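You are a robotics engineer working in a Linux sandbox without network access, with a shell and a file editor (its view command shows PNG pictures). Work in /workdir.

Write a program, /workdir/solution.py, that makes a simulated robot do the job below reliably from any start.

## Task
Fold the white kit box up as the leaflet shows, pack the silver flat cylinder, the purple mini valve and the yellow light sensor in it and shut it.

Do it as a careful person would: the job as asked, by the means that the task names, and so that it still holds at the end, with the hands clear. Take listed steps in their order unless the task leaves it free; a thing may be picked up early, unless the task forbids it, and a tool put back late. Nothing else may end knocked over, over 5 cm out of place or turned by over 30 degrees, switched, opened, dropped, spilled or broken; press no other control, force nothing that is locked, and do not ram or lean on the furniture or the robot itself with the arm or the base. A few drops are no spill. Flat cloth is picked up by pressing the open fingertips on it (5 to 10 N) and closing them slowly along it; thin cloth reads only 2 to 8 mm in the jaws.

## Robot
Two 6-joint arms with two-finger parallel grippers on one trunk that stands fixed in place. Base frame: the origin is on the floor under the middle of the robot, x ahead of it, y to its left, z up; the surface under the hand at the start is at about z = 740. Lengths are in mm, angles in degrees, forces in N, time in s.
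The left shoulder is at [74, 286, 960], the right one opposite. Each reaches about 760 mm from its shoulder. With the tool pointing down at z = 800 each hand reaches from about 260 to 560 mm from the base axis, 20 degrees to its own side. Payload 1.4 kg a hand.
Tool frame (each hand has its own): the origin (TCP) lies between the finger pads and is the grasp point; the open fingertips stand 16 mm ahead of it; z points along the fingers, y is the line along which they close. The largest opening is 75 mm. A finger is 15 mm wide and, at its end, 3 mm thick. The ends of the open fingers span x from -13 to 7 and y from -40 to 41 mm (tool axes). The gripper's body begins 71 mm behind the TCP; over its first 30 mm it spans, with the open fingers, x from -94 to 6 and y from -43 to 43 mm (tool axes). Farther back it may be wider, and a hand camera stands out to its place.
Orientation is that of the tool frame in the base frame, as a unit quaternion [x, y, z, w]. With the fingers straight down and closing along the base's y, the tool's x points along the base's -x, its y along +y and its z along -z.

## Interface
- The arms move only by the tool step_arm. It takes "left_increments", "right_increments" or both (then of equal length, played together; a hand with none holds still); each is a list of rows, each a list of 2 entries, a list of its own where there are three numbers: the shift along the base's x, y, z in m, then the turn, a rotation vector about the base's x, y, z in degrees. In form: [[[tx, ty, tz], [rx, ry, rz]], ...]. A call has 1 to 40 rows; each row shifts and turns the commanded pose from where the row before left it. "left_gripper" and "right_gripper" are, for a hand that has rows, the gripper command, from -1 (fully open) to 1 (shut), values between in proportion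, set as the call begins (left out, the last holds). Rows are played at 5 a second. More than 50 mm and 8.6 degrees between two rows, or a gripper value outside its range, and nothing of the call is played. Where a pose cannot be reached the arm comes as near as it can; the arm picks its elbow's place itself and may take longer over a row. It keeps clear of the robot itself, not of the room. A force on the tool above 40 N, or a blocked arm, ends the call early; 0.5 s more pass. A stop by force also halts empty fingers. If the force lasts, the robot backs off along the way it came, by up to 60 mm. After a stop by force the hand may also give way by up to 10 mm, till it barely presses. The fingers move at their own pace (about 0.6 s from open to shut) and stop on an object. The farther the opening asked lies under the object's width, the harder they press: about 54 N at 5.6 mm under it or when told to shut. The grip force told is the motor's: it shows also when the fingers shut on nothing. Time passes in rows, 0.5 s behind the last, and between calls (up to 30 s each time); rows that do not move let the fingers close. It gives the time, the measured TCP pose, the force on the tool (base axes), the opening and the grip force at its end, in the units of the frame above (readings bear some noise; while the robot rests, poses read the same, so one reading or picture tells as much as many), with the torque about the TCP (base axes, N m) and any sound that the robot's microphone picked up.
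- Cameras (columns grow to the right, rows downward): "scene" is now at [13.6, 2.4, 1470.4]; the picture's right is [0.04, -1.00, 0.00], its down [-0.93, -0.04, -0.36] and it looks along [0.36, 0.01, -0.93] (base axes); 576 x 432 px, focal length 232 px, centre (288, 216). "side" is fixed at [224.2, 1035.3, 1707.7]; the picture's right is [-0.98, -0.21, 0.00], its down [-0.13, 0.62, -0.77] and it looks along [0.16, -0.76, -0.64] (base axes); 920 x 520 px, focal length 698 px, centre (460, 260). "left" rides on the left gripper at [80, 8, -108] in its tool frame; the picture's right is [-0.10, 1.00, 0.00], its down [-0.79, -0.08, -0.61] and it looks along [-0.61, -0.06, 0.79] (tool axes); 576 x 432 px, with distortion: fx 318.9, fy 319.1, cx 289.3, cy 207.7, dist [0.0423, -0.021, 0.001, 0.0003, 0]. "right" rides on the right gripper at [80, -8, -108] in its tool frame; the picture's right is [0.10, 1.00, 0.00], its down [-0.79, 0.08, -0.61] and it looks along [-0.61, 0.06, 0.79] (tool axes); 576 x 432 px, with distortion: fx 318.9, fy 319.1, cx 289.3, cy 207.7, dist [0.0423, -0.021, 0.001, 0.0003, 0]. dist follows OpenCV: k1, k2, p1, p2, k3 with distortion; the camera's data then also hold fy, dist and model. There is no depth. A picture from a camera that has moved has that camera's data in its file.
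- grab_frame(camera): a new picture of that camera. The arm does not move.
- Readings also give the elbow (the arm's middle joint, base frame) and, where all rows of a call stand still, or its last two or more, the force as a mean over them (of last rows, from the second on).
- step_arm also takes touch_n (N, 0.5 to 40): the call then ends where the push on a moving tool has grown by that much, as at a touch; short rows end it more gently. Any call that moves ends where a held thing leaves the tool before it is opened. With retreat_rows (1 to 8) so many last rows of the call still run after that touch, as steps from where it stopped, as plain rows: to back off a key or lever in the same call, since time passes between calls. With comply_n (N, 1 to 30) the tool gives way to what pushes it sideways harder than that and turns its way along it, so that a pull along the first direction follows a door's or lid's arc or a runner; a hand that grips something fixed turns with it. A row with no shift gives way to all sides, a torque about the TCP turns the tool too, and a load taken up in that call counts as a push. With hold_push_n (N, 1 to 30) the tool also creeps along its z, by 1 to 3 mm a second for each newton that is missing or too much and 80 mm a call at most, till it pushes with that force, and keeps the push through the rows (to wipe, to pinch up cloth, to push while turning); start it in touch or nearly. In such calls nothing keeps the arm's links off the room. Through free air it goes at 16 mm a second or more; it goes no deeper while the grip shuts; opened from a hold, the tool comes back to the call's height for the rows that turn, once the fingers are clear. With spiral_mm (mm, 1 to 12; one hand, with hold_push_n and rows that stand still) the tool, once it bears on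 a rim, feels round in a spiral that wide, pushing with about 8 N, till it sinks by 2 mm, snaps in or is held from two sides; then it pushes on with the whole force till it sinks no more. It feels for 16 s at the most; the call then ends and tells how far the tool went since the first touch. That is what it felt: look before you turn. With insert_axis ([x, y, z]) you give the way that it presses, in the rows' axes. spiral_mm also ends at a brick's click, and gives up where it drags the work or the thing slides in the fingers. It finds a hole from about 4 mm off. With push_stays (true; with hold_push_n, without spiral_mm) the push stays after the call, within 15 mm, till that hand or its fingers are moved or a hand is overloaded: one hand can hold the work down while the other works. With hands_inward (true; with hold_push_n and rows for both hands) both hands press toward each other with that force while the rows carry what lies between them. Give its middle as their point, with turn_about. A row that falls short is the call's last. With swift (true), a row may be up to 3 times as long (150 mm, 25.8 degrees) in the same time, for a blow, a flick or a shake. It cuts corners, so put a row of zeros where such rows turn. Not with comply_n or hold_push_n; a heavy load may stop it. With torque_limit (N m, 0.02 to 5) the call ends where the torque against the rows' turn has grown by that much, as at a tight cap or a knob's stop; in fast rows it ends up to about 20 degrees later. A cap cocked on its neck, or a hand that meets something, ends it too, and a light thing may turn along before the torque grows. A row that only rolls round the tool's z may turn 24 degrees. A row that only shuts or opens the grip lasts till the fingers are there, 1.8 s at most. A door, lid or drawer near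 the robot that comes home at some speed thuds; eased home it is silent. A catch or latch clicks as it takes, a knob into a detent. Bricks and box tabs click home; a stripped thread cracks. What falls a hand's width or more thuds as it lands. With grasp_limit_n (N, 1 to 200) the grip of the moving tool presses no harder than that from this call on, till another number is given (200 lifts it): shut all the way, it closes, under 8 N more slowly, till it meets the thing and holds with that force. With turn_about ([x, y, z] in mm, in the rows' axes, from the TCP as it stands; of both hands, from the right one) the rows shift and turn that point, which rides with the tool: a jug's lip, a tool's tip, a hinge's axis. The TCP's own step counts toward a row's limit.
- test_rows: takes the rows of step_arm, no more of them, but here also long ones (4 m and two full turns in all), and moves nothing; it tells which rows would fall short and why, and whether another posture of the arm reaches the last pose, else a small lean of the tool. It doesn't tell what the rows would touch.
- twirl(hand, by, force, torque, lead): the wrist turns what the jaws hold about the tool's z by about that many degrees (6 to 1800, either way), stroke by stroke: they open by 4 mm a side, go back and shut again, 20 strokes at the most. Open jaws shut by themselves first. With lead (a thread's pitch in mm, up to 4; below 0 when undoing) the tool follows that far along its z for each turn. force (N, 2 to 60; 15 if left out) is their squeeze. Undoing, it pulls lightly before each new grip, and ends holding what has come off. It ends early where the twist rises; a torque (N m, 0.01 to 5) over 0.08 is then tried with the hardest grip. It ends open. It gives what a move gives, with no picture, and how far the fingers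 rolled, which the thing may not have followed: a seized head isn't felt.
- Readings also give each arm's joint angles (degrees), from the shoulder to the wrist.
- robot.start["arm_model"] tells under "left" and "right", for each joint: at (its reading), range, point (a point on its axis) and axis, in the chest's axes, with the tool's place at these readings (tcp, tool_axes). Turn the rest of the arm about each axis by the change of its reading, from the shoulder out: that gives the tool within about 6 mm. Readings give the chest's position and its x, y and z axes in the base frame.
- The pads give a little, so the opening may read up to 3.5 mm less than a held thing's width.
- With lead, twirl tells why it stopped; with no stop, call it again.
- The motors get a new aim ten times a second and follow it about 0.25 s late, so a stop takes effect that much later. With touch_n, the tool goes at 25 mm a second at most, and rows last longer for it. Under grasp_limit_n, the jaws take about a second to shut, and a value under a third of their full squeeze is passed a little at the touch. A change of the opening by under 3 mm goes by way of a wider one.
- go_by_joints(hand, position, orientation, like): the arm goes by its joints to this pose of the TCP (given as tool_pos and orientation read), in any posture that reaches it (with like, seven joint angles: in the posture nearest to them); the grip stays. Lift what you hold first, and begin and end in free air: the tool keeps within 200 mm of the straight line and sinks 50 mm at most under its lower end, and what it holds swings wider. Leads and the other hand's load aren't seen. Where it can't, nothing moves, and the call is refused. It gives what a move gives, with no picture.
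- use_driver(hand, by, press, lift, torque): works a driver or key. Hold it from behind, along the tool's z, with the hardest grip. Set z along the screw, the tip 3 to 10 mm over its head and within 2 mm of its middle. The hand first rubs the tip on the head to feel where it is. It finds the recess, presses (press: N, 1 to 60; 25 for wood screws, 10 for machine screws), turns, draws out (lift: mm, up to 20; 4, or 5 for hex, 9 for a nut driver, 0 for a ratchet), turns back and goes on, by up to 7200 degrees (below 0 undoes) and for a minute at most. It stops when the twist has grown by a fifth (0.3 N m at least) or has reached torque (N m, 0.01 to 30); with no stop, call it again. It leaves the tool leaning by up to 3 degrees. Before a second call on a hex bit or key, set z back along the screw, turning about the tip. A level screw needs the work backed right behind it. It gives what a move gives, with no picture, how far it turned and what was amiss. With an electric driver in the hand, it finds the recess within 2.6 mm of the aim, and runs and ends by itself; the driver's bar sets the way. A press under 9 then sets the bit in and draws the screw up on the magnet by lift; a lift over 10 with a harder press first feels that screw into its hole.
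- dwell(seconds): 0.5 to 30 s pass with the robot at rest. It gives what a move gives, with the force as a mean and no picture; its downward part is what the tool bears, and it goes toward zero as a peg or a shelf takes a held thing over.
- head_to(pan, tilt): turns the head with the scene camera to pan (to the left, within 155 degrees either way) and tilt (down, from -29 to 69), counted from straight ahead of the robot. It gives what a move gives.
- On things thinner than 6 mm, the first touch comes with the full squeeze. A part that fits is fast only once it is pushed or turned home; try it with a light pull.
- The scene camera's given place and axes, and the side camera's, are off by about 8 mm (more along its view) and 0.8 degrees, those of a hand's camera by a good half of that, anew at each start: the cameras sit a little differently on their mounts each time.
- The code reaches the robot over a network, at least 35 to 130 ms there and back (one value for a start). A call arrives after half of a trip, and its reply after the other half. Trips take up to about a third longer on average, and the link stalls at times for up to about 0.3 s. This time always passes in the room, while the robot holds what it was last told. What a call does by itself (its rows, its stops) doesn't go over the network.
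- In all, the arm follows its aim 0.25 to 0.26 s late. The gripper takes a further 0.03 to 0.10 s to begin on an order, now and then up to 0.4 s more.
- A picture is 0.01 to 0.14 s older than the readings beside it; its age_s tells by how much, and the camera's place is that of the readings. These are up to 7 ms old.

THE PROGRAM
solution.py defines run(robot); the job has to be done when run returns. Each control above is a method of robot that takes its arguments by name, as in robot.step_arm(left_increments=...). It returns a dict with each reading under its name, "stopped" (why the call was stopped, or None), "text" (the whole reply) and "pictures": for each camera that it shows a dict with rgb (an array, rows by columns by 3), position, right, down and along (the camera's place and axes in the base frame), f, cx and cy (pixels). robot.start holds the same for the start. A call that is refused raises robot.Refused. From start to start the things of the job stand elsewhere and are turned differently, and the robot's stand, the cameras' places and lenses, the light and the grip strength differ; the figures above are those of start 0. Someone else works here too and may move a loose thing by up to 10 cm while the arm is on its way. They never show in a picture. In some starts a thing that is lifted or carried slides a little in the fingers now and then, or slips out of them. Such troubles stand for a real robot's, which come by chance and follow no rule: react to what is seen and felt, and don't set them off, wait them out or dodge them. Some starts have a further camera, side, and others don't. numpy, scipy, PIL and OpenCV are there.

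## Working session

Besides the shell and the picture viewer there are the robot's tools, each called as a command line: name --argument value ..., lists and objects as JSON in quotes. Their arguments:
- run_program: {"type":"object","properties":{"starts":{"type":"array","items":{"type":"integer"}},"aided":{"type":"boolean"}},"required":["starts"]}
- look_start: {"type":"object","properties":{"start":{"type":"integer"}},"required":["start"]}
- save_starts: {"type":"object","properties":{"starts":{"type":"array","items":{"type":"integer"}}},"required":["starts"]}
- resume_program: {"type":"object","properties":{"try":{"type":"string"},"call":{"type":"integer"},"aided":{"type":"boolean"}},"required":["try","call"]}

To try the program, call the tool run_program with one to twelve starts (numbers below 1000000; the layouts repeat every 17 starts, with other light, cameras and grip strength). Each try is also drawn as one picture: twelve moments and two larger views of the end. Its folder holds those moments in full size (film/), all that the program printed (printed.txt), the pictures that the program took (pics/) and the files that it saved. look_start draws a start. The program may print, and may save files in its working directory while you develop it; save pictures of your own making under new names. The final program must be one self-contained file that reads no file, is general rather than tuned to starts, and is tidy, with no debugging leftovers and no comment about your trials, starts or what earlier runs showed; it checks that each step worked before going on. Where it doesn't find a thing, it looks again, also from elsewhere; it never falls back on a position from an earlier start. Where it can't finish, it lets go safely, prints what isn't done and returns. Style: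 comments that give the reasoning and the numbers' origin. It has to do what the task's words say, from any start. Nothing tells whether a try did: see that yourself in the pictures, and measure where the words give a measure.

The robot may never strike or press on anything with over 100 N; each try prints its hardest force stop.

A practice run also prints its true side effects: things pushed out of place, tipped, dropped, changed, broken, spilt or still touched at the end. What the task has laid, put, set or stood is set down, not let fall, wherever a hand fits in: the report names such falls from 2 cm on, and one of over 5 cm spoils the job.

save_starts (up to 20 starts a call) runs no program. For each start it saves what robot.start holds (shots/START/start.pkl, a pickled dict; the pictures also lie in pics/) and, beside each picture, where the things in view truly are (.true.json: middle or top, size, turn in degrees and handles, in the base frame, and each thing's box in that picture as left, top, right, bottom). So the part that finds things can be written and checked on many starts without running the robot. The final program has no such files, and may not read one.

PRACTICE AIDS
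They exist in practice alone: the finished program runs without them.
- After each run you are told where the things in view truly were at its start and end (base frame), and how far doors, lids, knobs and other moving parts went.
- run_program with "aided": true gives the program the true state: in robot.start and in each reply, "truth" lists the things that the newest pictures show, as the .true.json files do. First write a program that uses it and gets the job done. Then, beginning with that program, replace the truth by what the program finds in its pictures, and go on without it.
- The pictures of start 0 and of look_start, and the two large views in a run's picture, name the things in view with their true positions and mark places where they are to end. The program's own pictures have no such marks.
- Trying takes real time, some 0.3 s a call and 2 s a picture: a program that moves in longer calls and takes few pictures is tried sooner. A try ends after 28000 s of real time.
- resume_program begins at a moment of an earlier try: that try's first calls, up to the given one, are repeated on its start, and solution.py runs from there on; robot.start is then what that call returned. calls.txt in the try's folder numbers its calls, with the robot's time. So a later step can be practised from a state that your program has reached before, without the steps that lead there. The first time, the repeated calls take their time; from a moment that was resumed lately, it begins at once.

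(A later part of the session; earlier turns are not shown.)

```bash
cd /workdir; ls; wc -l src/*.py; cat build; cat sm
```

```text
__pycache__
arm.py
build
calib_outline.py
cam.py
common.py
crop.py
dev.py
dry.py
dv.py
e.py
e_ears.py
errfit.py
errfit2.py
hingefit.py
hooks.py
kin.py
last
lg
meet.py
meetfit.py
meetfit2.py
mk
model.py
mont.py
old
ov.py
pics
runs
shots
sm
solution.py
src
start0
steps.py
sweep.py
t.py
t2.py
t3.py
t4.py
v
vis.py
   160 src/1_geometry.py
   147 src/2_box.py
   258 src/3_vision.py
   339 src/4_arm.py
   281 src/5_bench.py
   236 src/6_parts.py
   604 src/7_fold.py
  2025 total
#!/bin/bash
# build [dev [stop_at [run_dir step]]]
cd /workdir
if [ "$1" != dev ]; then cat src/[1-9]*.py > solution.py
else ( cat src/[1-9]*.py | sed 's/^def run(robot):/def _run(robot, job):/; /^    job = Job(robot)$/d'; cat hooks.py; echo "STOP_AT = ${2:-99}"; [ -n "$X" ] && cat $X
  if [ -n "$3" ]; then echo "RESUME = '$(base64 -w0 runs/$3/ck_$4.pkl)'"; grep -m1 "^STEP $4 " runs/$3/log.txt >&2; else echo "RESUME = None"; fi ) > solution.py
fi
python3 -m py_compile solution.py && python3 -m pyflakes solution.py 2>/dev/null | head
#!/bin/bash
# sm RUN [from_step]: steps, looks and setbacks of a run, compactly
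for d in /workdir/runs/$1*; do echo "== $(basename $d)"; awk -v k=${2:-0} '/^STEP/{on=($2>=k)} on||/^END|^Not|Error/' $d/log.txt | grep -v "^ [0-9]* [a-z_/]*:[0-9]* [lr]\[.*[^]]$\|SIGHT\|^DONE" | python3 -c "
import sys,re
o=''
for l in sys.stdin:
    l=l.rstrip()
    if l.startswith('STEP'): o+='\n'+l[5:].replace(' call ','@').replace(\"'\",'')
    elif ' LOOK ' in l:
        m=re.match(r' (\d+) LOOK (\w)\w* d \[.*?\] err (\[.*?\]|\?) ?(.*?) ?(\d+/\d+)',l); e=[float(x) for x in m[3].strip('[]').split()] if m[3]!='?' else [0,0,0]
        o+=f' |{m[1]}{m[2]} '+(str([round(x) for x in e]).replace(' ','') if max(map(abs,e[:2]))>3.5 or abs(e[2])>1.5 else '')+m[4]+' '+m[5]
    elif ' PART ' in l:
        m=re.match(r' (\d+) PART \w+ \w+ (\w)\w* (\[.*?\]|None) (.*)',l)
        try: a=[float(x) for x in m[3].strip('[]').split()]; t=eval(m[4]); o+=f' {m[2]}{m[1]}({a[0]-t[0]:.0f},{a[1]-t[1]:.0f},{(a[2]-t[2]+90)%180-90:.0f})'
        except Exception: o+=f' {m[2]}{m[1]}{m[3]}{m[4]}'
    elif l.startswith('FAILED'): o+=' FAILED'
    elif 'heard' in l and 'click' in l: o+=' click'
    else: o+='\n  '+l[:230]
print(o.strip())"; done
```

```bash
cd /workdir; cat src/1_geometry.py src/2_box.py
```

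```text
"""Fold the white kit box from its flat blank, pack three parts in it and shut it.

The arms are soft and read their pose some degrees wrong, so the program first calibrates them on
the blank, whose outline is known. It slides the blank to where both hands reach it well and
follows the leaflet: sides, ears, front wall, inner wall, back wall and lid, wings and flap; then
it packs and shuts. One hand pins the card while the other folds. Card springs back by about half,
so a crease that has to stay is folded well past its place and held there. Each step is checked
with a camera, the jaws or the microphone, and is begun anew if it has not worked.

Units are mm, degrees and N. A pose is a place p and a matrix R whose columns are the axes.
"""
import copy
from functools import lru_cache
from itertools import product

import cv2
import numpy as np
from scipy.ndimage import label, map_coordinates, median_filter, minimum_filter1d
from scipy.optimize import least_squares
from scipy.spatial.transform import Rotation

TABLE = 740.0                       # height of the table top
SIDE = {'left': 1, 'right': -1}     # sign of y on each hand's side
OTHER = {'left': 'right', 'right': 'left'}
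UP = np.array([0.0, 0.0, 1.0])
ZERO = np.zeros(3)


class Setback(Exception):
    """A move was stopped or something was not seen: the step has to be begun anew."""


# ---------------------------------------------------------------------------------------------
# Rotations and the arms' kinematics
# ---------------------------------------------------------------------------------------------

def rotation(vector):
    return cv2.Rodrigues(np.radians(np.asarray(vector, float)))[0]


def rotation_vector(R):
    return np.degrees(Rotation.from_matrix(R).as_rotvec())


def rot_x(angle):
    return rotation([angle, 0, 0])


def rot_y(angle):
    return rotation([0, angle, 0])


def rot_z(angle):
    return rotation([0, 0, angle])


def sin(angle):
    return np.sin(np.radians(angle))


def cos(angle):
    return np.cos(np.radians(angle))


def heading(vector):
    return np.degrees(np.arctan2(vector[1], vector[0]))


def wrap(angle, period=360):
    return (angle + period / 2) % period - period / 2


def length(vector):
    return np.linalg.norm(vector, axis=-1)


DOWN = np.diag([-1.0, 1.0, -1.0])   # fingers straight down, closing along y
TIP = 16.0                          # the fingertips stand this far ahead of the TCP
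WRIST = np.array([-44, 0, -166.3])  # where the wrist's last two axes meet, in tool axes


def tool(toward, tilt=0, roll=0):
    """Tool axes with the fingers leaning by tilt toward a heading; the camera trails at roll 0."""
    return rot_z(toward) @ rot_y(-tilt) @ DOWN @ rot_z(roll)


# Links and joint ranges are those of robot.start["arm_model"], without its third joint, which
# never moves. The elbow is kept from its last 20 degrees, where the arm is all but straight.
JOINT_RANGE = np.array([[-148, 173], [-88, 118], [20, 175], [-88, 88], [2, 178], [-118, 118]])


def shoulder(hand):
    return np.array([60.0, 300.0 * SIDE[hand], 960.0])


def forward(hand, q):
    """The TCP's place, its axes and the Jacobian (mm and radians) at joint angles q."""
    s = SIDE[hand]
    chain = (([0, 0, -s], q[0], [20, 0, 0]), ([0, 1, 0], q[1], [0, 0, 264]),
             ([0, 1, 0], q[2] - 90, [245, 0, 60]), ([0, 1, 0], q[3], [74, 0, 0]),
             ([0, 0, s], q[4] - 90, [0, 0, 0]), ([-s, 0, 0], q[5], [166.3, 0, -44]))
    p, R, axes, pivots = shoulder(hand), np.eye(3), [], []
    for axis, angle, link in chain:
        axes.append(R @ axis)
        pivots.append(p)
        R = R @ rotation(np.array(axis) * angle)
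        p = p + R @ link
    jacobian = np.vstack([np.cross(axes, p - np.array(pivots)).T, np.transpose(axes)])
    return p, R @ [[0, 0, 1], [0, 1, 0], [-1, 0, 0]], jacobian


def inverse(hand, p, R):
    """Joint angles for a pose of the TCP, elbow up; None beyond the arm's reach."""
    s, x, z = SIDE[hand], R[:, 0], R[:, 2]
    wrist = p + R @ WRIST - shoulder(hand)
    out = rot_z(heading(wrist))[:, 0]
    pitch = np.degrees(np.arctan2(-z[2], z @ out))
    yaw = np.degrees(np.arcsin(np.clip(z @ np.cross(UP, out), -1, 1)))
    r, h = wrist @ out - 20 - 74 * cos(pitch), wrist[2] + 74 * sin(pitch)
    upper, fore, span = 264.0, np.hypot(245, 60), np.hypot(r, h)
    if not upper - fore < span < upper + fore:
        return None
    elbow = np.degrees(np.arccos((upper**2 + fore**2 - span**2) / (2 * upper * fore)))
    rise = heading([r, h]) + np.degrees(np.arccos((upper**2 + span**2 - fore**2)
                                                  / (2 * upper * span)))
    slope = rise - 180 + elbow - heading([245, 60])
    unrolled = -(out * sin(pitch) + UP * cos(pitch))
    roll = heading([unrolled @ x, np.cross(unrolled, x) @ z])
    return np.array([-s * heading(wrist), 90 - rise, rise - slope, pitch + slope,
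                     90 + s * yaw, -s * roll])


def joint_room(hand, p, R, point=(0, 0, TIP)):
    """Degrees left to the nearest joint limit with that point of the tool at p; < 0 out of reach."""
    q = inverse(hand, p - R @ point, R)
    return -99.0 if q is None else min((q - JOINT_RANGE[:, 0]).min(), (JOINT_RANGE[:, 1] - q).min())


@lru_cache(maxsize=None)
def hand_points(gap):
    """Points 13 mm apart or less on the hand's outside, in tool axes, without the fingers' ends.

    A finger is a triangular plate that is straight on the camera's side and thickens toward its
    root; its measures are from the hand camera's pictures, the body's from the task's text.
    """
    points = []
    for z in np.arange(-8, -70, -12):
        back = np.interp(-z, [1, 22, 39, 49, 54], [-20, -40, -60, -80, -105])
        outer = gap / 2 + np.interp(-z, [0, 20, 38, 54], [8, 15, 22, 30])
        points += [(x, y, z) for x in np.linspace(back, 6.5, int(-back / 13) + 3)
                   for y in (-outer, -gap / 2, gap / 2, outer)]
    points += [(x, y, z) for x in np.linspace(-94, 6, 9) for y in np.linspace(-43, 43, 8)
               for z in (-71, -86, -101)]
    points += [(-44 + 32 * cos(a), 32 * sin(a), z) for a in range(0, 360, 24)
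               for z in range(-113, -200, -13)]
    points += [(x, y, z) for x in (20, 33, 46, 59, 70, 80, 91, 102) for y in (-24, -12, 0, 12, 24)
               for z in ((-98, -110, -120, -130) if x >= 70 else (-120,))]
    return np.array(points, float)


# ---------------------------------------------------------------------------------------------
# The box: flat panels on hinges
# ---------------------------------------------------------------------------------------------
# The box's axes start in the middle of its floor: v runs toward the lid and u across, away from
# the robot. Names with + lie at +u. The outline was measured in hand-camera pictures of the blank.

CARD = 3.0      # the card's thickness; the hinges lie in its middle plane


def make_panels():
    """name: (parent, outline in the flat blank, a point on the hinge, direction away from it)"""
    def both(half):
        return half + [(-u, v) for u, v in half[::-1]]

    panels = {
        'base': (None, both([(91.5, -81.5), (91.5, 81.5)]), (0, 0), (0, 1)),
        'back': ('base', both([(92, 81.5), (92, 129.7)]), (0, 81.5), (0, 1)),
        'lid': ('back', both([(87.8, 129.7), (87.8, 282.5)]), (0, 129.7), (0, 1)),
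        'flap': ('lid', both([(83, 282.5), (71, 323.5)]), (0, 282.5), (0, 1)),
        'front': ('base', both([(92.3, -129.6), (92.3, -81.5)]), (0, -81.5), (0, -1)),
        'top': ('front', both([(88, -136.3), (88, -129.6)]), (0, -129.6), (0, -1)),
        'inner': ('top', both([(28, -182.8), (30, -185.8), (60, -185.8), (62, -182.8),
                               (86, -182.8), (88, -136.3)]), (0, -136.3), (0, -1))}
    side = [(91.5, -78.2), (140, -78.2), (140, 78.2), (91.5, 78.2)]
    front_ear = [(95, -138.7), (128, -138.7), (138, -118.7), (138, -78.2), (95, -78.2)]
    back_ear = [(95, 78.2), (138, 78.2), (138, 113.7), (128, 134.1), (95, 134.1)]
    wing = [(87, 136.2), (96.4, 138.3), (107, 146.7), (118, 161.7), (127.6, 180.4),
            (127.6, 261.4), (87, 277.5)]
    for s in (1, -1):
        for kind, parent, outline, hinge, way in (
                ('side', 'base', side, (91.5 * s, 0), (s, 0)),
                ('front ear', named('side', s), front_ear, (0, -78.2), (0, -1)),
                ('back ear', named('side', s), back_ear, (0, 78.2), (0, 1)),
                ('wing', 'lid', wing, (87 * s, 0), (s, 0))):
            panels[named(kind, s)] = (parent, [(s * u, v) for u, v in outline][::s], hinge, way)
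    return panels


def named(kind, s):
    return kind + ('+' if s > 0 else '-')


PANELS = make_panels()
NAMES = list(PANELS)


def make_rim():
    """Points every 4 mm round each panel and both slots, on both faces of the card.

    Returns their places, their outward directions, their faces (+-1), their panels' numbers and
    the numbers of the panels beyond (-1 where the card is cut).
    """
    loops = [(name, PANELS[name][1]) for name in NAMES]
    loops += [('base', [(u, -73.2), (u + 36, -73.2), (u + 36, -77.7), (u, -77.7)])
              for u in (27, -63)]
    rows = []
    for name, loop in loops:
        loop = np.array(loop, float)
        for a, b in zip(loop, np.roll(loop, -1, 0)):
            size = length(b - a)
            if size < 6:
                continue
            out = np.array([b[1] - a[1], a[0] - b[0]]) / size
            for t in np.linspace(2.5 / size, 1 - 2.5 / size, max(2, int(size / 4))):
                x = a + t * (b - a)
                beyond = [i for i, other in enumerate(NAMES) if other != name and cv2.pointPolygonTest(
                    np.float32(PANELS[other][1]), tuple(x + 1.2 * out), False) > 0] + [-1]
                rows += [(*x, face * CARD / 2, *out, 0, face, NAMES.index(name), beyond[0])
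                         for face in (1, -1)]
    rows = np.array(rows)
    return rows[:, :3], rows[:, 3:6], rows[:, 6], rows[:, 7].astype(int), rows[:, 8].astype(int)


def make_hull(outline):
    """The outward normals and offsets of an outline's convex hull."""
    corners = cv2.convexHull(np.float32(outline))[:, 0]
    sides = np.roll(corners, -1, 0) - corners
    normals = np.c_[sides[:, 1], -sides[:, 0]] / length(sides)[:, None]
    return normals, (normals * corners).sum(1)


RIM_AT, RIM_OUT, RIM_FACE, RIM_PANEL, RIM_BEYOND = make_rim()
HULLS = [make_hull(PANELS[name][1]) for name in NAMES]


class Box:
    """Where the box lies and how far each hinge is folded up (0 is flat)."""

    def __init__(self, x, y, yaw, angle=None):
        self.p, self.R = np.array([x, y, TABLE + CARD / 2]), rot_z(yaw)
        self.angle = dict(angle or dict.fromkeys(NAMES, 0.0))

    @property
    def place(self):
        return np.array([self.p[0], self.p[1], heading(self.R[:, 0])])

    def bent(self, angles):
        box = copy.copy(self)
        box.angle = {**self.angle, **angles}
        return box

    def moved(self, change, pivot, hinges=()):
        """Shifted by change[:3], turned by change[3:6] about pivot, and bent by the rest."""
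        box = self.bent({name: self.angle[name] + a for name, a in zip(hinges, change[6:])})
        turn = rotation(change[3:6])
        box.p, box.R = pivot + turn @ (self.p - pivot) + change[:3], turn @ self.R
        return box

    def frames(self):
        """For each panel, the R and p that take points of the flat blank to the room."""
        frames = {None: (self.R, self.p)}
        for name, (parent, _, (u, v), (du, dv)) in PANELS.items():
            R, p = frames[parent]
            turned = R @ rotation(np.array([dv, -du, 0]) * self.angle[name])
            frames[name] = (turned, p + (R - turned) @ [u, v, 0])
        return tuple(np.array([frames[name][k] for name in NAMES]) for k in (0, 1))

    def spot(self, name, point):
        """Where a point of the flat blank is now, and its panel's axes."""
        R, p = (each[NAMES.index(name)] for each in self.frames())
        return p + R @ point, R

    def rim(self, numbers):
        R, p = (each[RIM_PANEL[numbers]] for each in self.frames())
        return np.einsum('nij,nj->ni', R, RIM_AT[numbers]) + p

    def outlines(self):
        return [np.c_[PANELS[name][1], np.zeros(len(PANELS[name][1]))] @ R.T + p
                for name, R, p in zip(NAMES, *self.frames())]

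    def distance(self, points):
        """About how near the points come to the card."""
        nearest = np.inf
        for R, p, (normals, offsets) in zip(*self.frames(), HULLS):
            local = (points - p) @ R
            beside = np.maximum((local[:, :2] @ normals.T - offsets).max(1), 0)
            nearest = min(nearest, np.hypot(beside, local[:, 2]).min())
        return nearest - CARD / 2

    def at(self, point, R=DOWN, force=ZERO):
        """A way point given in the box's axes, with its height counted from the table."""
        return self.p + self.R @ (point - UP * CARD / 2), self.R @ R, self.R @ force

    def local(self, p):
        return (p - self.p) @ self.R + UP * CARD / 2
```

```bash
cd /workdir; cat src/3_vision.py
```

```text
# ---------------------------------------------------------------------------------------------
# Pictures
# ---------------------------------------------------------------------------------------------

# name: (colour class, length, width and height of the part's body, without rod or plug)
PARTS = {'purple mini valve': ('purple', (70, 25, 18)),
         'yellow light sensor': ('yellow', (50, 32, 18)),
         'silver flat cylinder': ('grey', (50, 36, 19))}


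class View:
    """One picture with its camera."""

    def __init__(self, picture):
        self.p = np.array(picture['position'], float)
        u, _, vt = np.linalg.svd(np.transpose([picture[k] for k in ('right', 'down', 'along')]))
        self.R = u @ vt
        self.pivot = self.p         # the point about which the camera's axes are uncertain
        self.focal = np.array([picture['f'], picture.get('fy', picture['f'])], float)
        self.centre = np.array([picture['cx'], picture['cy']], float)
        self.distortion = np.array(picture.get('dist', np.zeros(5)), float)
        rgb = cv2.GaussianBlur(np.float32(picture['rgb']), (0, 0), 0.7)
        self.light = rgb.max(2)
        # Blue less some red is high on the card and low on wood and on the card's brown cuts.
        self.white = rgb[..., 2] - 0.45 * rgb[..., 0]
        # The grippers and the robot's plate are broad black patches; a cut edge is a thin one.
        black = np.uint8(self.light < 0.36 * np.percentile(self.light, 95))
        broad = cv2.morphologyEx(black, cv2.MORPH_OPEN, np.ones((9, 9), np.uint8))
        self.hidden = cv2.dilate(broad, np.ones((7, 7), np.uint8)) > 0
        self.colour = self.classify(np.log(rgb + 4))

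    @staticmethod
    def classify(log_rgb):
        """Colour classes, from log ratios to the table's wood, which takes out light and cast.

        Against the wood, blue over green reads +0.27 on card and metal, +0.7 on the valve and
        -1.0 on the sensor; the card is 0.24 brighter.
        """
        red, green, blue = np.moveaxis(log_rgb, 2, 0)
        red, blue = red - green, blue - green
        wood = (abs(red - 0.15) < 0.12) & (abs(blue + 0.36) < 0.17) & (green > 4.2)
        if wood.sum() > 500:
            red, green, blue = (each - np.median(each[wood]) for each in (red, green, blue))
        else:
            red, green, blue = red - 0.13, green - 5.1, blue + 0.32
        purple = (blue > 0.48) & (red > -0.08)
        neutral = (blue > 0.13) & ~purple
        return {'wood': (abs(blue + 0.03) < 0.16) & (abs(red) < 0.15) & (green > -0.8),
                'yellow': blue < -0.45, 'purple': purple,
                'card': neutral & (green > -0.2), 'grey': neutral & (green <= -0.2),
                'black': green < -0.8}

    def project(self, points):
        X = (points - self.p) @ self.R
        depth = np.maximum(X[..., 2], 1e-3)
        x, y = X[..., 0] / depth, X[..., 1] / depth
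        r = np.minimum(x * x + y * y, 2.5)
        k1, k2, p1, p2, k3 = self.distortion
        radial = 1 + r * (k1 + r * (k2 + r * k3))
        return self.centre + self.focal * np.stack(
            [x * radial + 2 * p1 * x * y + p2 * (r + 2 * x * x),
             y * radial + p1 * (r + 2 * y * y) + 2 * p2 * x * y], -1)

    def on_table(self, image, xs, ys):
        """The image as it falls on the table top: rows are xs, columns ys."""
        x, y = np.meshgrid(xs, ys, indexing='ij')
        pixels = np.float32(np.clip(self.project(np.dstack([x, y, 0 * x + TABLE])), -9, 9999))
        return cv2.remap(np.float32(image), pixels[..., 0], pixels[..., 1], cv2.INTER_LINEAR)

    def search(self, score, solids, centre, reach, yaws, step, allowed=None):
        """Slide a thing's silhouette over the table. Returns the best (x, y, yaw) and its worth.

        solids are sets of points whose hulls make up the thing, about its foot's middle. The
        worth is the score inside the silhouette, less that in a ring round it, per area.
        """
        shadows = []
        for yaw in yaws:
            rays = [solid @ rot_z(yaw).T + [*centre, TABLE] - self.p for solid in solids]
            shadows.append([(self.p + ray * (TABLE - self.p[2]) / ray[:, 2:])[:, :2] - centre
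                            for ray in rays])
        ring = 4 if len(solids) > 1 else int(np.ceil(6 / step))
        half = int(max(abs(s).max() for each in shadows for s in each) / step) + ring + 1
        span = int(reach / step)
        line = step * np.arange(-span - half, span + half + 1)
        field = self.on_table(score, centre[0] + line, centre[1] + line)
        x, y = np.meshgrid(centre[0] + line[half:-half], centre[1] + line[half:-half], indexing='ij')
        barred = 0 if allowed is None else 9 * ~allowed(x, y)
        best = (-np.inf, None)
        for yaw, shadow in zip(yaws, shadows):
            mask = np.zeros((2 * half + 1,) * 2, np.float32)
            for points in shadow:
                corners = np.int32(np.round(16 * (points[:, ::-1] / step + half)))
                cv2.fillConvexPoly(mask, cv2.convexHull(corners), 1, shift=4)
            template = 2 * mask - cv2.dilate(mask, np.ones((2 * ring + 1,) * 2, np.uint8))
            worth = cv2.matchTemplate(field, template, cv2.TM_CCORR) / mask.sum() - barred
            k = np.unravel_index(worth.argmax(), worth.shape)
            if worth[k] > best[0]:
                best = (worth[k], np.array([x[k], y[k], yaw]))
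        return best[1], best[0]

    def find_box(self, angles, centre, reach, yaws):
        """The box, bent as given, from its silhouette on the wood; None if it isn't there."""
        solids = [points - UP * TABLE for points in Box(0, 0, 0, angles).outlines()]
        score = 1.0 * (self.colour['card'] | self.colour['grey']) - self.colour['wood']
        place, worth = self.search(score * ~self.hidden, solids, centre, reach, yaws, 4)
        if worth < 0.6:
            return None
        fit = self.fit(Box(*place, angles), (6, 4, 3), [10, 10, 0.01, 0.01, 0.01, 4], own_pivot=True)
        return Box(*fit.box.place, angles)

    def find_part(self, name, centre, reach, allowed=None, ignore=False):
        """(x, y, yaw) of a part's body within reach of centre; None if it isn't there."""
        colour, size = PARTS[name]
        c = self.colour

        def broad(mask, width):
            pixels = int(width * self.focal[0] / length(self.p - [*centre, TABLE])) | 1
            return cv2.morphologyEx(np.uint8(mask), cv2.MORPH_OPEN, np.ones((pixels,) * 2, np.uint8))

        others = [c[k] for k in ('wood', 'yellow', 'purple') if k != colour]
        score = 1.0 * c[colour] - np.any(others, 0)
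        if colour != 'yellow':
            # Small black and white patches are labels, bright metal or the valve's coil. Broad
            # ones are the robot or the box, and broad grey is card in the shade.
            score = np.where(broad(c['grey'], 55), -0.3, score) + 0.8 * (c['black'] | c['card'])
            score = np.where(broad(c['card'], 30) | broad(c['black'], 34), -0.3, score)
        score = score * np.logical_not(ignore)
        solid = np.array(list(product((-0.5, 0.5), (-0.5, 0.5), (0, 1)))) * size
        # Its own colour picks the part out; the whole silhouette then gives its place.
        rough, worth = self.search(score + 2 * c[colour] * (colour != 'grey'), [solid], centre, reach,
                                   range(0, 180, 15), 3, allowed)
        if worth < (0.5 if colour == 'grey' else 1.0):
            return None
        return self.search(score, [solid], rough[:2], 18, rough[2] + np.arange(-24, 25, 3), 1)[0]

    def visible_rim(self, box):
        """The rim points that this camera should see: numbers, pixels and outward normals."""
        R, p = box.frames()
        points = box.rim(np.arange(len(RIM_AT)))
        rays = (self.p - points) / length(self.p - points)[:, None]
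        facing = (R[RIM_PANEL, :, 2] * rays).sum(1) * RIM_FACE
        beyond = (R[RIM_BEYOND, :, 2] * rays).sum(1) * RIM_FACE
        pixels = self.project(points)
        inside = ((pixels > 3) & (pixels < np.array(self.light.shape[::-1]) - 4)).all(1)
        # A crease shows as an edge only where the panel beyond it is turned away.
        seen = np.nonzero((facing > 0.12) & ((RIM_BEYOND < 0) | (beyond < 0)) & inside
                          & ((points - self.p) @ self.R[:, 2] > 40))[0]
        seen = seen[~self.hidden[tuple(np.int32(pixels[seen, ::-1].T + 0.5))]]
        for i, (normals, offsets) in enumerate(HULLS):
            a, b = (self.p - p[i]) @ R[i], (points[seen] - p[i]) @ R[i]
            crosses = (b[:, 2] * a[2] < 0) & (RIM_PANEL[seen] != i)
            share = b[:, 2] / np.where(crosses, b[:, 2] - a[2], 1)
            hit = b[:, :2] + (a[:2] - b[:, :2]) * share[:, None]
            seen = seen[~(crosses & ((hit @ normals.T - offsets).max(1) < 1))]
        axes, points, pixels = R[RIM_PANEL[seen]], points[seen], pixels[seen]
        out = np.einsum('nij,nj->ni', axes, RIM_OUT[seen])
        along = self.project(points + np.cross(axes[:, :, 2], out)) - pixels
        normal = np.c_[along[:, 1], -along[:, 0]] / (length(along)[:, None] + 1e-9)
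        return seen, pixels, normal * np.sign(((self.project(points + out) - pixels)
                                               * normal).sum(1))[:, None]

    def match(self, box, reach):
        """For each visible rim point, the place within reach pixels where the white ends."""
        numbers, pixels, normals = self.visible_rim(box)
        steps = np.arange(-reach - 1, reach + 1.01, 0.5)
        rays = (pixels[:, None] + steps[None, :, None] * normals[:, None])[..., ::-1].T
        white = map_coordinates(self.white, rays, order=1, cval=np.nan).T
        drop = np.nan_to_num(white[:, :-4] - white[:, 4:])
        drop[map_coordinates(self.hidden, rays, order=0).T[:, 2:-2]] = 0
        steps = steps[2:-2]
        # Among clear edges the nearest is taken rather than the strongest.
        merit = np.minimum(drop, 45 + drop / 10) * (1 - 0.3 * (steps / reach)**2)
        k = np.clip(merit.argmax(1), 1, len(steps) - 2)
        a, b, c = (drop[np.arange(len(k)), k + d] for d in (-1, 0, 1))
        offset = steps[k] + 0.5 * np.clip(0.5 * (a - c) / np.minimum(a - 2 * b + c, -1e-6), -1, 1)
        found = b > 12
        return numbers[found], (pixels + offset[:, None] * normals)[found], normals[found], numbers

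    def fit(self, box, reaches, doubt, hinges=(), own_pivot=False):
        """Move and bend the box until its rim lies on the picture's edges.

        doubt holds the expected errors of the shift, the turn and each hinge.
        """
        pivot = box.p if own_pivot else self.pivot
        change = np.zeros(6 + len(hinges))
        weight = prior = np.diag(1 / np.square(doubt))
        hits = sought = np.zeros(0, int)
        for reach in reaches:
            numbers, pixels, normals, sought = self.match(box.moved(change, pivot, hinges), reach)
            if len(numbers) < 8:
                break

            def misses(trial):
                shown = self.project(box.moved(trial, pivot, hinges).rim(numbers))
                return ((shown - pixels) * normals).sum(1)

            miss, step = misses(change), np.zeros(len(change))
            slope = np.transpose([(misses(change + d) - miss) * 20 for d in np.eye(len(change)) / 20])
            for _ in range(6):      # least squares, reweighted against false matches
                trust = 0.25 / (max(0.5, reach / 5)**2 + (miss + slope @ step)**2)
                weight = slope.T @ (trust[:, None] * slope) + prior
                step = -np.linalg.solve(weight, slope.T @ (trust * miss) + prior @ change)
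            change = change + step
            hits = numbers[abs(miss + slope @ step) < 1.2]
        return Fit(box.moved(change, pivot, hinges), np.linalg.inv(weight), hits, sought)


class Fit:
    """A box fitted to a picture, with the numbers of the rim points sought and found."""

    def __init__(self, box, covariance, hits, sought):
        self.box, self.covariance, self.hits, self.sought = box, covariance, hits, sought
        self.share = len(hits) / max(len(sought), 1)
        self.support = len(hits) - 0.35 * len(sought)


class Table:
    """What the scene camera shows of the table: its near edge, bare wood and what stands behind."""
    XS, YS = np.arange(120, 1000, 4.0), np.arange(-800, 800, 4.0)

    def __init__(self, view, box):
        wood = view.on_table(view.colour['wood'], self.XS, self.YS) > 0.5
        card = np.zeros(wood.shape, np.uint8)
        for outline in box.outlines():
            corners = (outline[:, 1::-1] - [self.YS[0], self.XS[0]]) / 4
            cv2.fillConvexPoly(card, cv2.convexHull(np.int32(corners + 0.5)), 1)
        # Whatever is smaller than 90 mm one way is a loose part, and the table goes on under it.
        top = cv2.morphologyEx(np.uint8(wood) | card, cv2.MORPH_OPEN, np.ones((3, 3), np.uint8))
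        top = cv2.morphologyEx(top, cv2.MORPH_CLOSE, np.ones((15, 15), np.uint8))
        pieces = label(top)[0]
        self.top = pieces == np.bincount(pieces[card > 0]).argmax()
        first = self.top.argmax(0)
        # Where the robot's plate hides the near edge this is the plate's rim, which errs safe.
        self.edge = np.median(self.XS[first[self.top.any(0) & (abs(self.YS) < 420)]])
        self.top[self.XS < self.edge] = False
        start = np.searchsorted(self.XS, self.edge + 40)
        ends = np.argmin(np.vstack([self.top[start:], np.zeros(len(self.YS), bool)]), 0)
        far = np.where(ends > 10, self.XS[start + ends - 1], 999)
        self.far = minimum_filter1d(median_filter(far, 15), 5)
        self.inland = 4 * cv2.distanceTransform(np.uint8(self.top), cv2.DIST_L2, 5)

    def inside(self, x, y):
        """How far inside the free table top a place lies."""
        return map_coordinates(self.inland, [(np.atleast_1d(x) - self.XS[0]) / 4,
                                             (np.atleast_1d(y) - self.YS[0]) / 4], order=1)

    def clearance(self, points):
        """How near the points come to the leaflet, which leans back 27 degrees, or to the plate.

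        The robot's plate reaches to x = 160 between z = 816 and 866; the robot refuses to bring a
        hand nearer to it than about 20 mm.
        """
        x, y, z = points.T
        leaflet = (np.interp(y, self.YS, self.far) + 0.45 * (z - TABLE) - x).min()
        plate = np.hypot(np.maximum(x - 160, 0), np.maximum(abs(z - 841) - 25, 0))
        return min(leaflet, np.hypot(plate, np.maximum(abs(y) - 435, 0)).min() - 20)
```

```bash
cd /workdir; cat src/4_arm.py
```

```text
# ---------------------------------------------------------------------------------------------
# A soft arm: where it truly is, and what to command to get it somewhere with a given push
# ---------------------------------------------------------------------------------------------
# The figures were identified from the arms' readings and from their cameras' views of the blank.

STIFFNESS = np.array([80, 80, 80, 10, 10, 10.0])            # N m per radian of each joint's servo
FRICTION = np.array([0.25, 1.25, 0.75, 0.55, 0.55, 0.55])   # degrees by which it trails its command
GIVE = np.array([0.06, 0.025, 0.045, 0.22, 0.23, 0.08])     # degrees per N m that readings miss
PLAY = np.array([0.155, -0.07, 0.19, 0.2, 0.21, 0.05])      # backlash, taken up by the load
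SAG = rot_y(-0.78)                                          # lean of the whole arm on its mount
# What differs between starts: six joint zeros, the shoulder's place, and the camera's shift and
# turn on its mount. These are their expected sizes.
ERROR_SIZES = np.array([0.8, 0.4, 0.6, 3, 3, 3, 4, 4, 4, 6, 4, 7, 0.5, 0.5, 0.5])
FINGER_ENDS = np.array([[4.6, 38.7, TIP], [4.6, -38.7, TIP]])   # open fingers' corners, tool axes


def fractions(n, ease):
    """n equal steps; easing splits the last, since the arm overshoots a sudden stop."""
    return (np.r_[np.arange(1, n), n - 0.45, n - 0.15, n] if ease else np.arange(1, n + 1)) / n


class Arm:
    """Way points are (p, R) or (p, R, force) and refer to the working point, set with use()."""

    def __init__(self, hand, start):
        self.hand = hand
        self.point = np.array([0, 0, TIP])
        self.errors = np.zeros(len(ERROR_SIZES))
        self.sights, self.brightest, self.finger_pixels = [], 0, None
        self.q = self.command = self.joints(start)
        self.read(start)
        self.let_rest()
        self.lens = View(start['pictures'][hand])
        axes = Rotation.from_quat(start[hand + '_orientation']).as_matrix()
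        self.mount = np.array([80, 8 * SIDE[hand], -108.0]), axes.T @ self.lens.R

    def joints(self, reply):
        """Both the joint readings and the pose are rounded, so the mean of the two is better."""
        told = np.delete(np.array(reply[self.hand + '_joint angles'], float), 2)
        q = inverse(self.hand, np.array(reply[self.hand + '_tool_pos'], float),
                    Rotation.from_quat(reply[self.hand + '_orientation']).as_matrix())
        return told if q is None or abs(q - told).max() > 0.7 else (q + told) / 2

    def read(self, reply):
        """The push on the working point follows from how far the joints lag beyond friction."""
        q = self.joints(reply)
        slid = np.where(abs(q - self.q) > 0.25, np.sign(q - self.q), 0)
        trust = 1 / (FRICTION * np.where(slid == 0, 0.7, 0.4) + 0.05)
        lag = self.command - q - 0.8 * slid * FRICTION
        self.load = np.linalg.lstsq(self.lag_per_newton(q) * trust[:, None], lag * trust, rcond=None)[0]
        self.q, self.gap = q, reply[self.hand + '_finger_gap']

    def let_rest(self):
        """Aim at where the arm is, without any push."""
        self.goal, self.way, self.trim = self.q, np.zeros(6), np.zeros(6)
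        self.force = self.load = ZERO
        self.aim = self.tip()

    def use(self, point):
        p, R = self.aim
        self.aim, self.point = (p + R @ (point - self.point), R), np.array(point, float)

    def jacobian(self, q, point):
        _, R, J = forward(self.hand, q)
        return J[:3] + np.cross(J[3:].T, R @ point).T

    def lag_per_newton(self, q):
        return np.degrees(self.jacobian(q, self.point).T / 1000 / STIFFNESS[:, None])

    def bend(self, q, force):
        """What the joints give beyond their readings, under the arm's own weight and a push."""
        hand_weight = 14 * self.jacobian(q, [-40, -4 * SIDE[self.hand], -110])[2]
        torque = (hand_weight + self.jacobian(q, self.point).T @ force) / 1000
        forearm = 4 * sin(q[1] + q[2])
        torque[1:3] -= [5 * sin(q[1]) + forearm, forearm]
        return -GIVE * torque - PLAY * np.tanh(torque / 0.28)

    def bent_pose(self, bent, errors):
        p, R, _ = forward(self.hand, bent + errors[:6])
        base = shoulder(self.hand)
        return base + errors[6:9] + SAG @ (p - base), SAG @ R

    def true_pose(self, q, force):
        return self.bent_pose(q + self.bend(q, force), self.errors)

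    def camera(self, tcp, errors):
        p, R = tcp
        return p + R @ (self.mount[0] + errors[9:12]), R @ rotation(errors[12:]) @ self.mount[1]

    def tip(self):
        p, R = self.true_pose(self.q, self.load)
        return p + R @ self.point, R

    def solve(self, p, R, force=ZERO):
        """The readings at which the working point truly has this pose."""
        base = shoulder(self.hand)
        q = inverse(self.hand, base + SAG.T @ (p - R @ self.point - base - self.errors[6:9]), SAG.T @ R)
        if q is None or (q < JOINT_RANGE[:, 0] - 2).any() or (q > JOINT_RANGE[:, 1]).any():
            raise Setback(f'a pose is beyond the reach of the {self.hand} arm')
        q = q - self.errors[:6]
        return q - self.bend(q, force)

    def lead(self, q, force):
        """The command for q: ahead by each joint's friction and by the lag that gives the push."""
        step = (q - self.goal) / 0.2
        self.trim = self.trim * np.clip(1 - abs(step) / 10, 0, 1)
        self.way = np.clip(self.way + step, -1, 1)
        self.goal, self.force = q, force
        return q + self.way * FRICTION + self.trim + self.lag_per_newton(q) @ force

    def nudge(self):
        """One more command for the joints that came to rest off their goal in free air."""
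        miss = self.goal - self.q
        lever = np.maximum(length(self.jacobian(self.q, self.point).T), 120)
        off = np.radians(abs(miss)) * lever > 0.7
        again = off & (np.sign(miss) == np.sign(self.way)) & (abs(self.way) > 0.9)
        self.trim = np.where(again, self.trim + miss, np.where(off, 0, self.trim))
        self.way = np.where(off, np.sign(miss), self.way)
        return [self.lead(self.goal, self.force)]

    def line(self, way, step=25, turn=6):
        """Commands along straight lines, at most step mm, turn degrees and 4 N apart."""
        commands = []
        for point in way:
            p, R, force = (*point, ZERO)[:3]
            (p0, R0), force0 = self.aim, self.force
            spin = rotation_vector(R @ R0.T)
            n = int(np.ceil(max(1, length(p - p0) / step, length(spin) / turn,
                                length(force - force0) / 4)))
            for t in fractions(n, point is way[-1] and length(p - p0) / n > 8):
                push = force0 + t * (force - force0)
                q = self.solve(p0 + t * (p - p0), rotation(t * spin) @ R0, push)
                commands.append(self.lead(q, push))
            self.aim = (p, R)
        return commands

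    def swing(self, p, R):
        """Commands along a straight line in joint angles, which never leaves their ranges."""
        q0, q1 = self.goal, self.solve(p, R)
        n = int(np.ceil(max(1, (abs(q1 - q0) / [4, 4, 5, 7, 7, 7]).max())))
        self.aim = (p, R)
        return [self.lead(q0 + t * (q1 - q0), ZERO) for t in fractions(n, True)]

    def rows(self, commands):
        """The commands as rows of step_arm, within its 50 mm and 8.6 degrees."""
        rows, poses = [], [forward(self.hand, q) for q in (self.command, *commands)]
        for (p0, R0, _), (p1, R1, _) in zip(poses, poses[1:]):
            shift, spin = p1 - p0, rotation_vector(R1 @ R0.T)
            n = int(np.ceil(max(1, length(shift) / 48, length(spin) / 8.4)))
            rows += [[(shift / n / 1000).tolist(), (spin / n).tolist()]] * n
        return rows

    def add_sight(self, view, fit, lie):
        """Keep where the camera stood over the blank; lie numbers the blank's resting places."""
        to_box = np.kron(np.eye(2), fit.box.R.T)
        # No sight is trusted to better than 0.5 mm and 0.12 degrees.
        covariance = to_box @ fit.covariance @ to_box.T + np.diag([0.5**2] * 3 + [0.12**2] * 3)
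        self.sights.append((lie, self.q + self.bend(self.q, ZERO),
                            fit.box.R.T @ (view.p - fit.box.p), fit.box.R.T @ view.R,
                            np.linalg.inv(np.linalg.cholesky(covariance))))
        self.brightest = np.maximum(self.brightest, view.light)
        self.finger_pixels = np.array([self.find_finger(end) for end in FINGER_ENDS])

    def finger_mask(self):
        """The pixels that the open gripper takes up in its own camera's picture."""
        dark = np.uint8(self.brightest < 0.55 * np.percentile(self.brightest, 80))
        return cv2.dilate(dark, np.ones((7, 7), np.uint8)) > 0

    def fingers_view(self, errors):
        self.lens.p, self.lens.R = self.camera((ZERO, np.eye(3)), errors)
        return self.lens

    def find_finger(self, end):
        """The pixel of a finger's end. Only the fingers are dark in every picture."""
        view = self.fingers_view(0 * self.errors)
        guess = view.project(end)
        along = guess - view.project(end * [1, 1.03, 0.4])
        along /= length(along)
        across = np.array([-along[1], along[0]])
        a, b = np.arange(-60, 45, 0.25), np.arange(-55, 55, 0.25)
        pixels = guess + a[:, None, None] * along + b[None, :, None] * across
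        grey = map_coordinates(self.brightest, [pixels[..., 1], pixels[..., 0]], order=1)
        pieces = label(grey < (np.percentile(grey, 3) + np.median(grey)) / 2)[0]
        finger = pieces == np.bincount(pieces[0][pieces[0] > 0], minlength=1).argmax()
        last = np.nonzero(finger.sum(1) >= 12)[0][-1]
        return guess + a[last] * along + b[finger[last - 8]].mean() * across

    def misfit(self, errors, lies):
        """How badly these errors and places of the blank explain the sights, in expected sizes."""
        # The shoulder's x goes with the wrist pitch's zero, by 4 mm a degree.
        terms = [(errors - 4 * errors[3] * np.eye(len(errors))[6]) / ERROR_SIZES]
        for lie, bent, p, R, weight in self.sights:
            box, tcp = Box(*lies[lie]), self.bent_pose(bent, errors)
            camera_p, camera_R = self.camera(tcp, errors)
            seen = p + R @ camera_R.T @ (tcp[0] - camera_p)
            terms.append(weight @ np.r_[box.R.T @ (tcp[0] - box.p) - seen,
                                        rotation_vector(box.R.T @ camera_R @ R.T)])
        if self.finger_pixels is not None:
            shown = self.fingers_view(errors).project(FINGER_ENDS)
            terms.append((shown - self.finger_pixels).ravel() / 0.4)
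        return np.hstack(terms)

    def set_errors(self, errors):
        self.errors = errors
        p, R = self.true_pose(self.goal, self.force)
        self.aim = (p + R @ self.point, R)


# ---------------------------------------------------------------------------------------------
# The robot's controls
# ---------------------------------------------------------------------------------------------

class Mirror:
    """The robot as seen in a mirror at y = 0.

    Robot and blank are both symmetric, so a blank with its lid to the right is folded just as
    one with its lid to the left, with the hands swapped.
    """
    PLACE = np.array([1, -1, 1])

    def __init__(self, robot):
        self.robot, self.start = robot, self.reply(robot.start)

    @staticmethod
    def name(key):
        hand, bar, rest = key.partition('_')
        return OTHER.get(hand, hand) + bar + rest

    def reply(self, real):
        reply = {self.name(key): value for key, value in real.items()}
        for hand in SIDE:
            if hand + '_tool_pos' in reply:
                reply[hand + '_tool_pos'] = reply[hand + '_tool_pos'] * self.PLACE
                reply[hand + '_orientation'] = reply[hand + '_orientation'] * np.array([-1, 1, -1, 1])
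        reply['pictures'] = {self.name(camera): self.picture(picture)
                             for camera, picture in real.get('pictures', {}).items()}
        return reply

    def picture(self, real):
        return {**real, **{key: real[key] * self.PLACE for key in ('position', 'down', 'along')},
                'right': real['right'] * -self.PLACE, 'rgb': real['rgb'][:, ::-1],
                'cx': real['rgb'].shape[1] - 1 - real['cx'],
                'dist': real.get('dist', 0) * np.array([1, 1, 1, -1, 1])}

    def step_arm(self, **arguments):
        for key in arguments:
            if key.endswith('_increments'):
                arguments[key] = (np.array(arguments[key]) * [self.PLACE, -self.PLACE]).tolist()
        return self.reply(self.robot.step_arm(**{self.name(k): v for k, v in arguments.items()}))

    def grab_frame(self, camera):
        return self.reply(self.robot.grab_frame(camera=self.name(camera)))

    def dwell(self, seconds):
        return self.reply(self.robot.dwell(seconds=seconds))

    def head_to(self, pan, tilt):
        return self.reply(self.robot.head_to(pan=-pan, tilt=tilt))


class Rig:
    """Both arms and the cameras."""

    def __init__(self, robot):
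        self.robot, self.refused = robot, robot.Refused
        self.arms = {hand: Arm(hand, robot.start) for hand in SIDE}
        self.clicks = 0

    def mirror(self):
        """Go on in the mirror. Joint angles count the same way on both arms."""
        self.robot, real = Mirror(self.robot), self.arms
        self.arms = {hand: Arm(hand, self.robot.start) for hand in SIDE}
        for hand, arm in self.arms.items():
            arm.q, arm.command = real[OTHER[hand]].q, real[OTHER[hand]].command
            arm.let_rest()

    def take(self, reply):
        for arm in self.arms.values():
            arm.read(reply)
        self.clicks += sum(line.count('click') for line in reply['text'].split('\n')
                           if line.startswith('heard'))

    def play(self, plans, gaps=None, wait=1, **options):
        """Send each hand's commands, then wait rows for the arm and the jaws to get there."""
        rows = {hand: self.arms[hand].rows(commands) for hand, commands in plans.items()}
        count = max(map(len, rows.values())) + wait
        for hand in rows:
            rows[hand] += [[[0, 0, 0], [0, 0, 0]]] * (count - len(rows[hand]))
        options.update({hand + '_gripper': 1 - gap / 37.5 for hand, gap in (gaps or {}).items()})
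        for first in range(0, count, 40):
            try:
                reply = self.robot.step_arm(**{hand + '_increments': rows[hand][first:first + 40]
                                               for hand in rows}, **options)
            except self.refused as refusal:
                raise Setback(str(refusal))
            for hand, commands in plans.items():
                self.arms[hand].command = commands[-1]
            self.take(reply)
            if reply['stopped'] or 'out of reach' in reply['text']:
                # After a stop the robot takes both measured poses for its commands.
                for hand in SIDE if reply['stopped'] else plans:
                    self.arms[hand].command = self.arms[hand].q
                raise Setback(reply['stopped'] or 'an arm fell short of its pose')

    def move(self, hand, *way, step=25, turn=6, gap=None, wait=1, **options):
        self.play({hand: self.arms[hand].line(way, step, turn)},
                  None if gap is None else {hand: gap}, wait, **options)

    def swing(self, hand, point, gap=None):
        self.play({hand: self.arms[hand].swing(*point[:2])}, None if gap is None else {hand: gap})

    def pinch(self, hand, point, squeeze, step=25):
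        """Shut the jaws, which under a force limit takes them seven rows; returns the opening."""
        self.move(hand, point, step=step, gap=0, wait=7, grasp_limit_n=squeeze)
        return self.arms[hand].gap

    def open(self, hand, gap, point=None):
        self.move(hand, point or self.arms[hand].aim, gap=gap, wait=3)

    def settle(self, hand):
        """Bring the working point within 1.8 mm of its aim, in free air."""
        arm = self.arms[hand]
        for _ in range(3):
            if length(arm.tip()[0] - arm.aim[0]) > 1.8:
                self.play({hand: arm.nudge()})

    def dwell(self, seconds):
        self.take(self.robot.dwell(seconds=seconds))

    def picture(self, camera):
        view = View(self.robot.grab_frame(camera=camera)['pictures'][camera])
        if camera in SIDE:
            arm = self.arms[camera]
            tcp = arm.true_pose(arm.q, arm.load)
            view.p, view.R = arm.camera(tcp, arm.errors)
            view.pivot = tcp[0]
        return view
```

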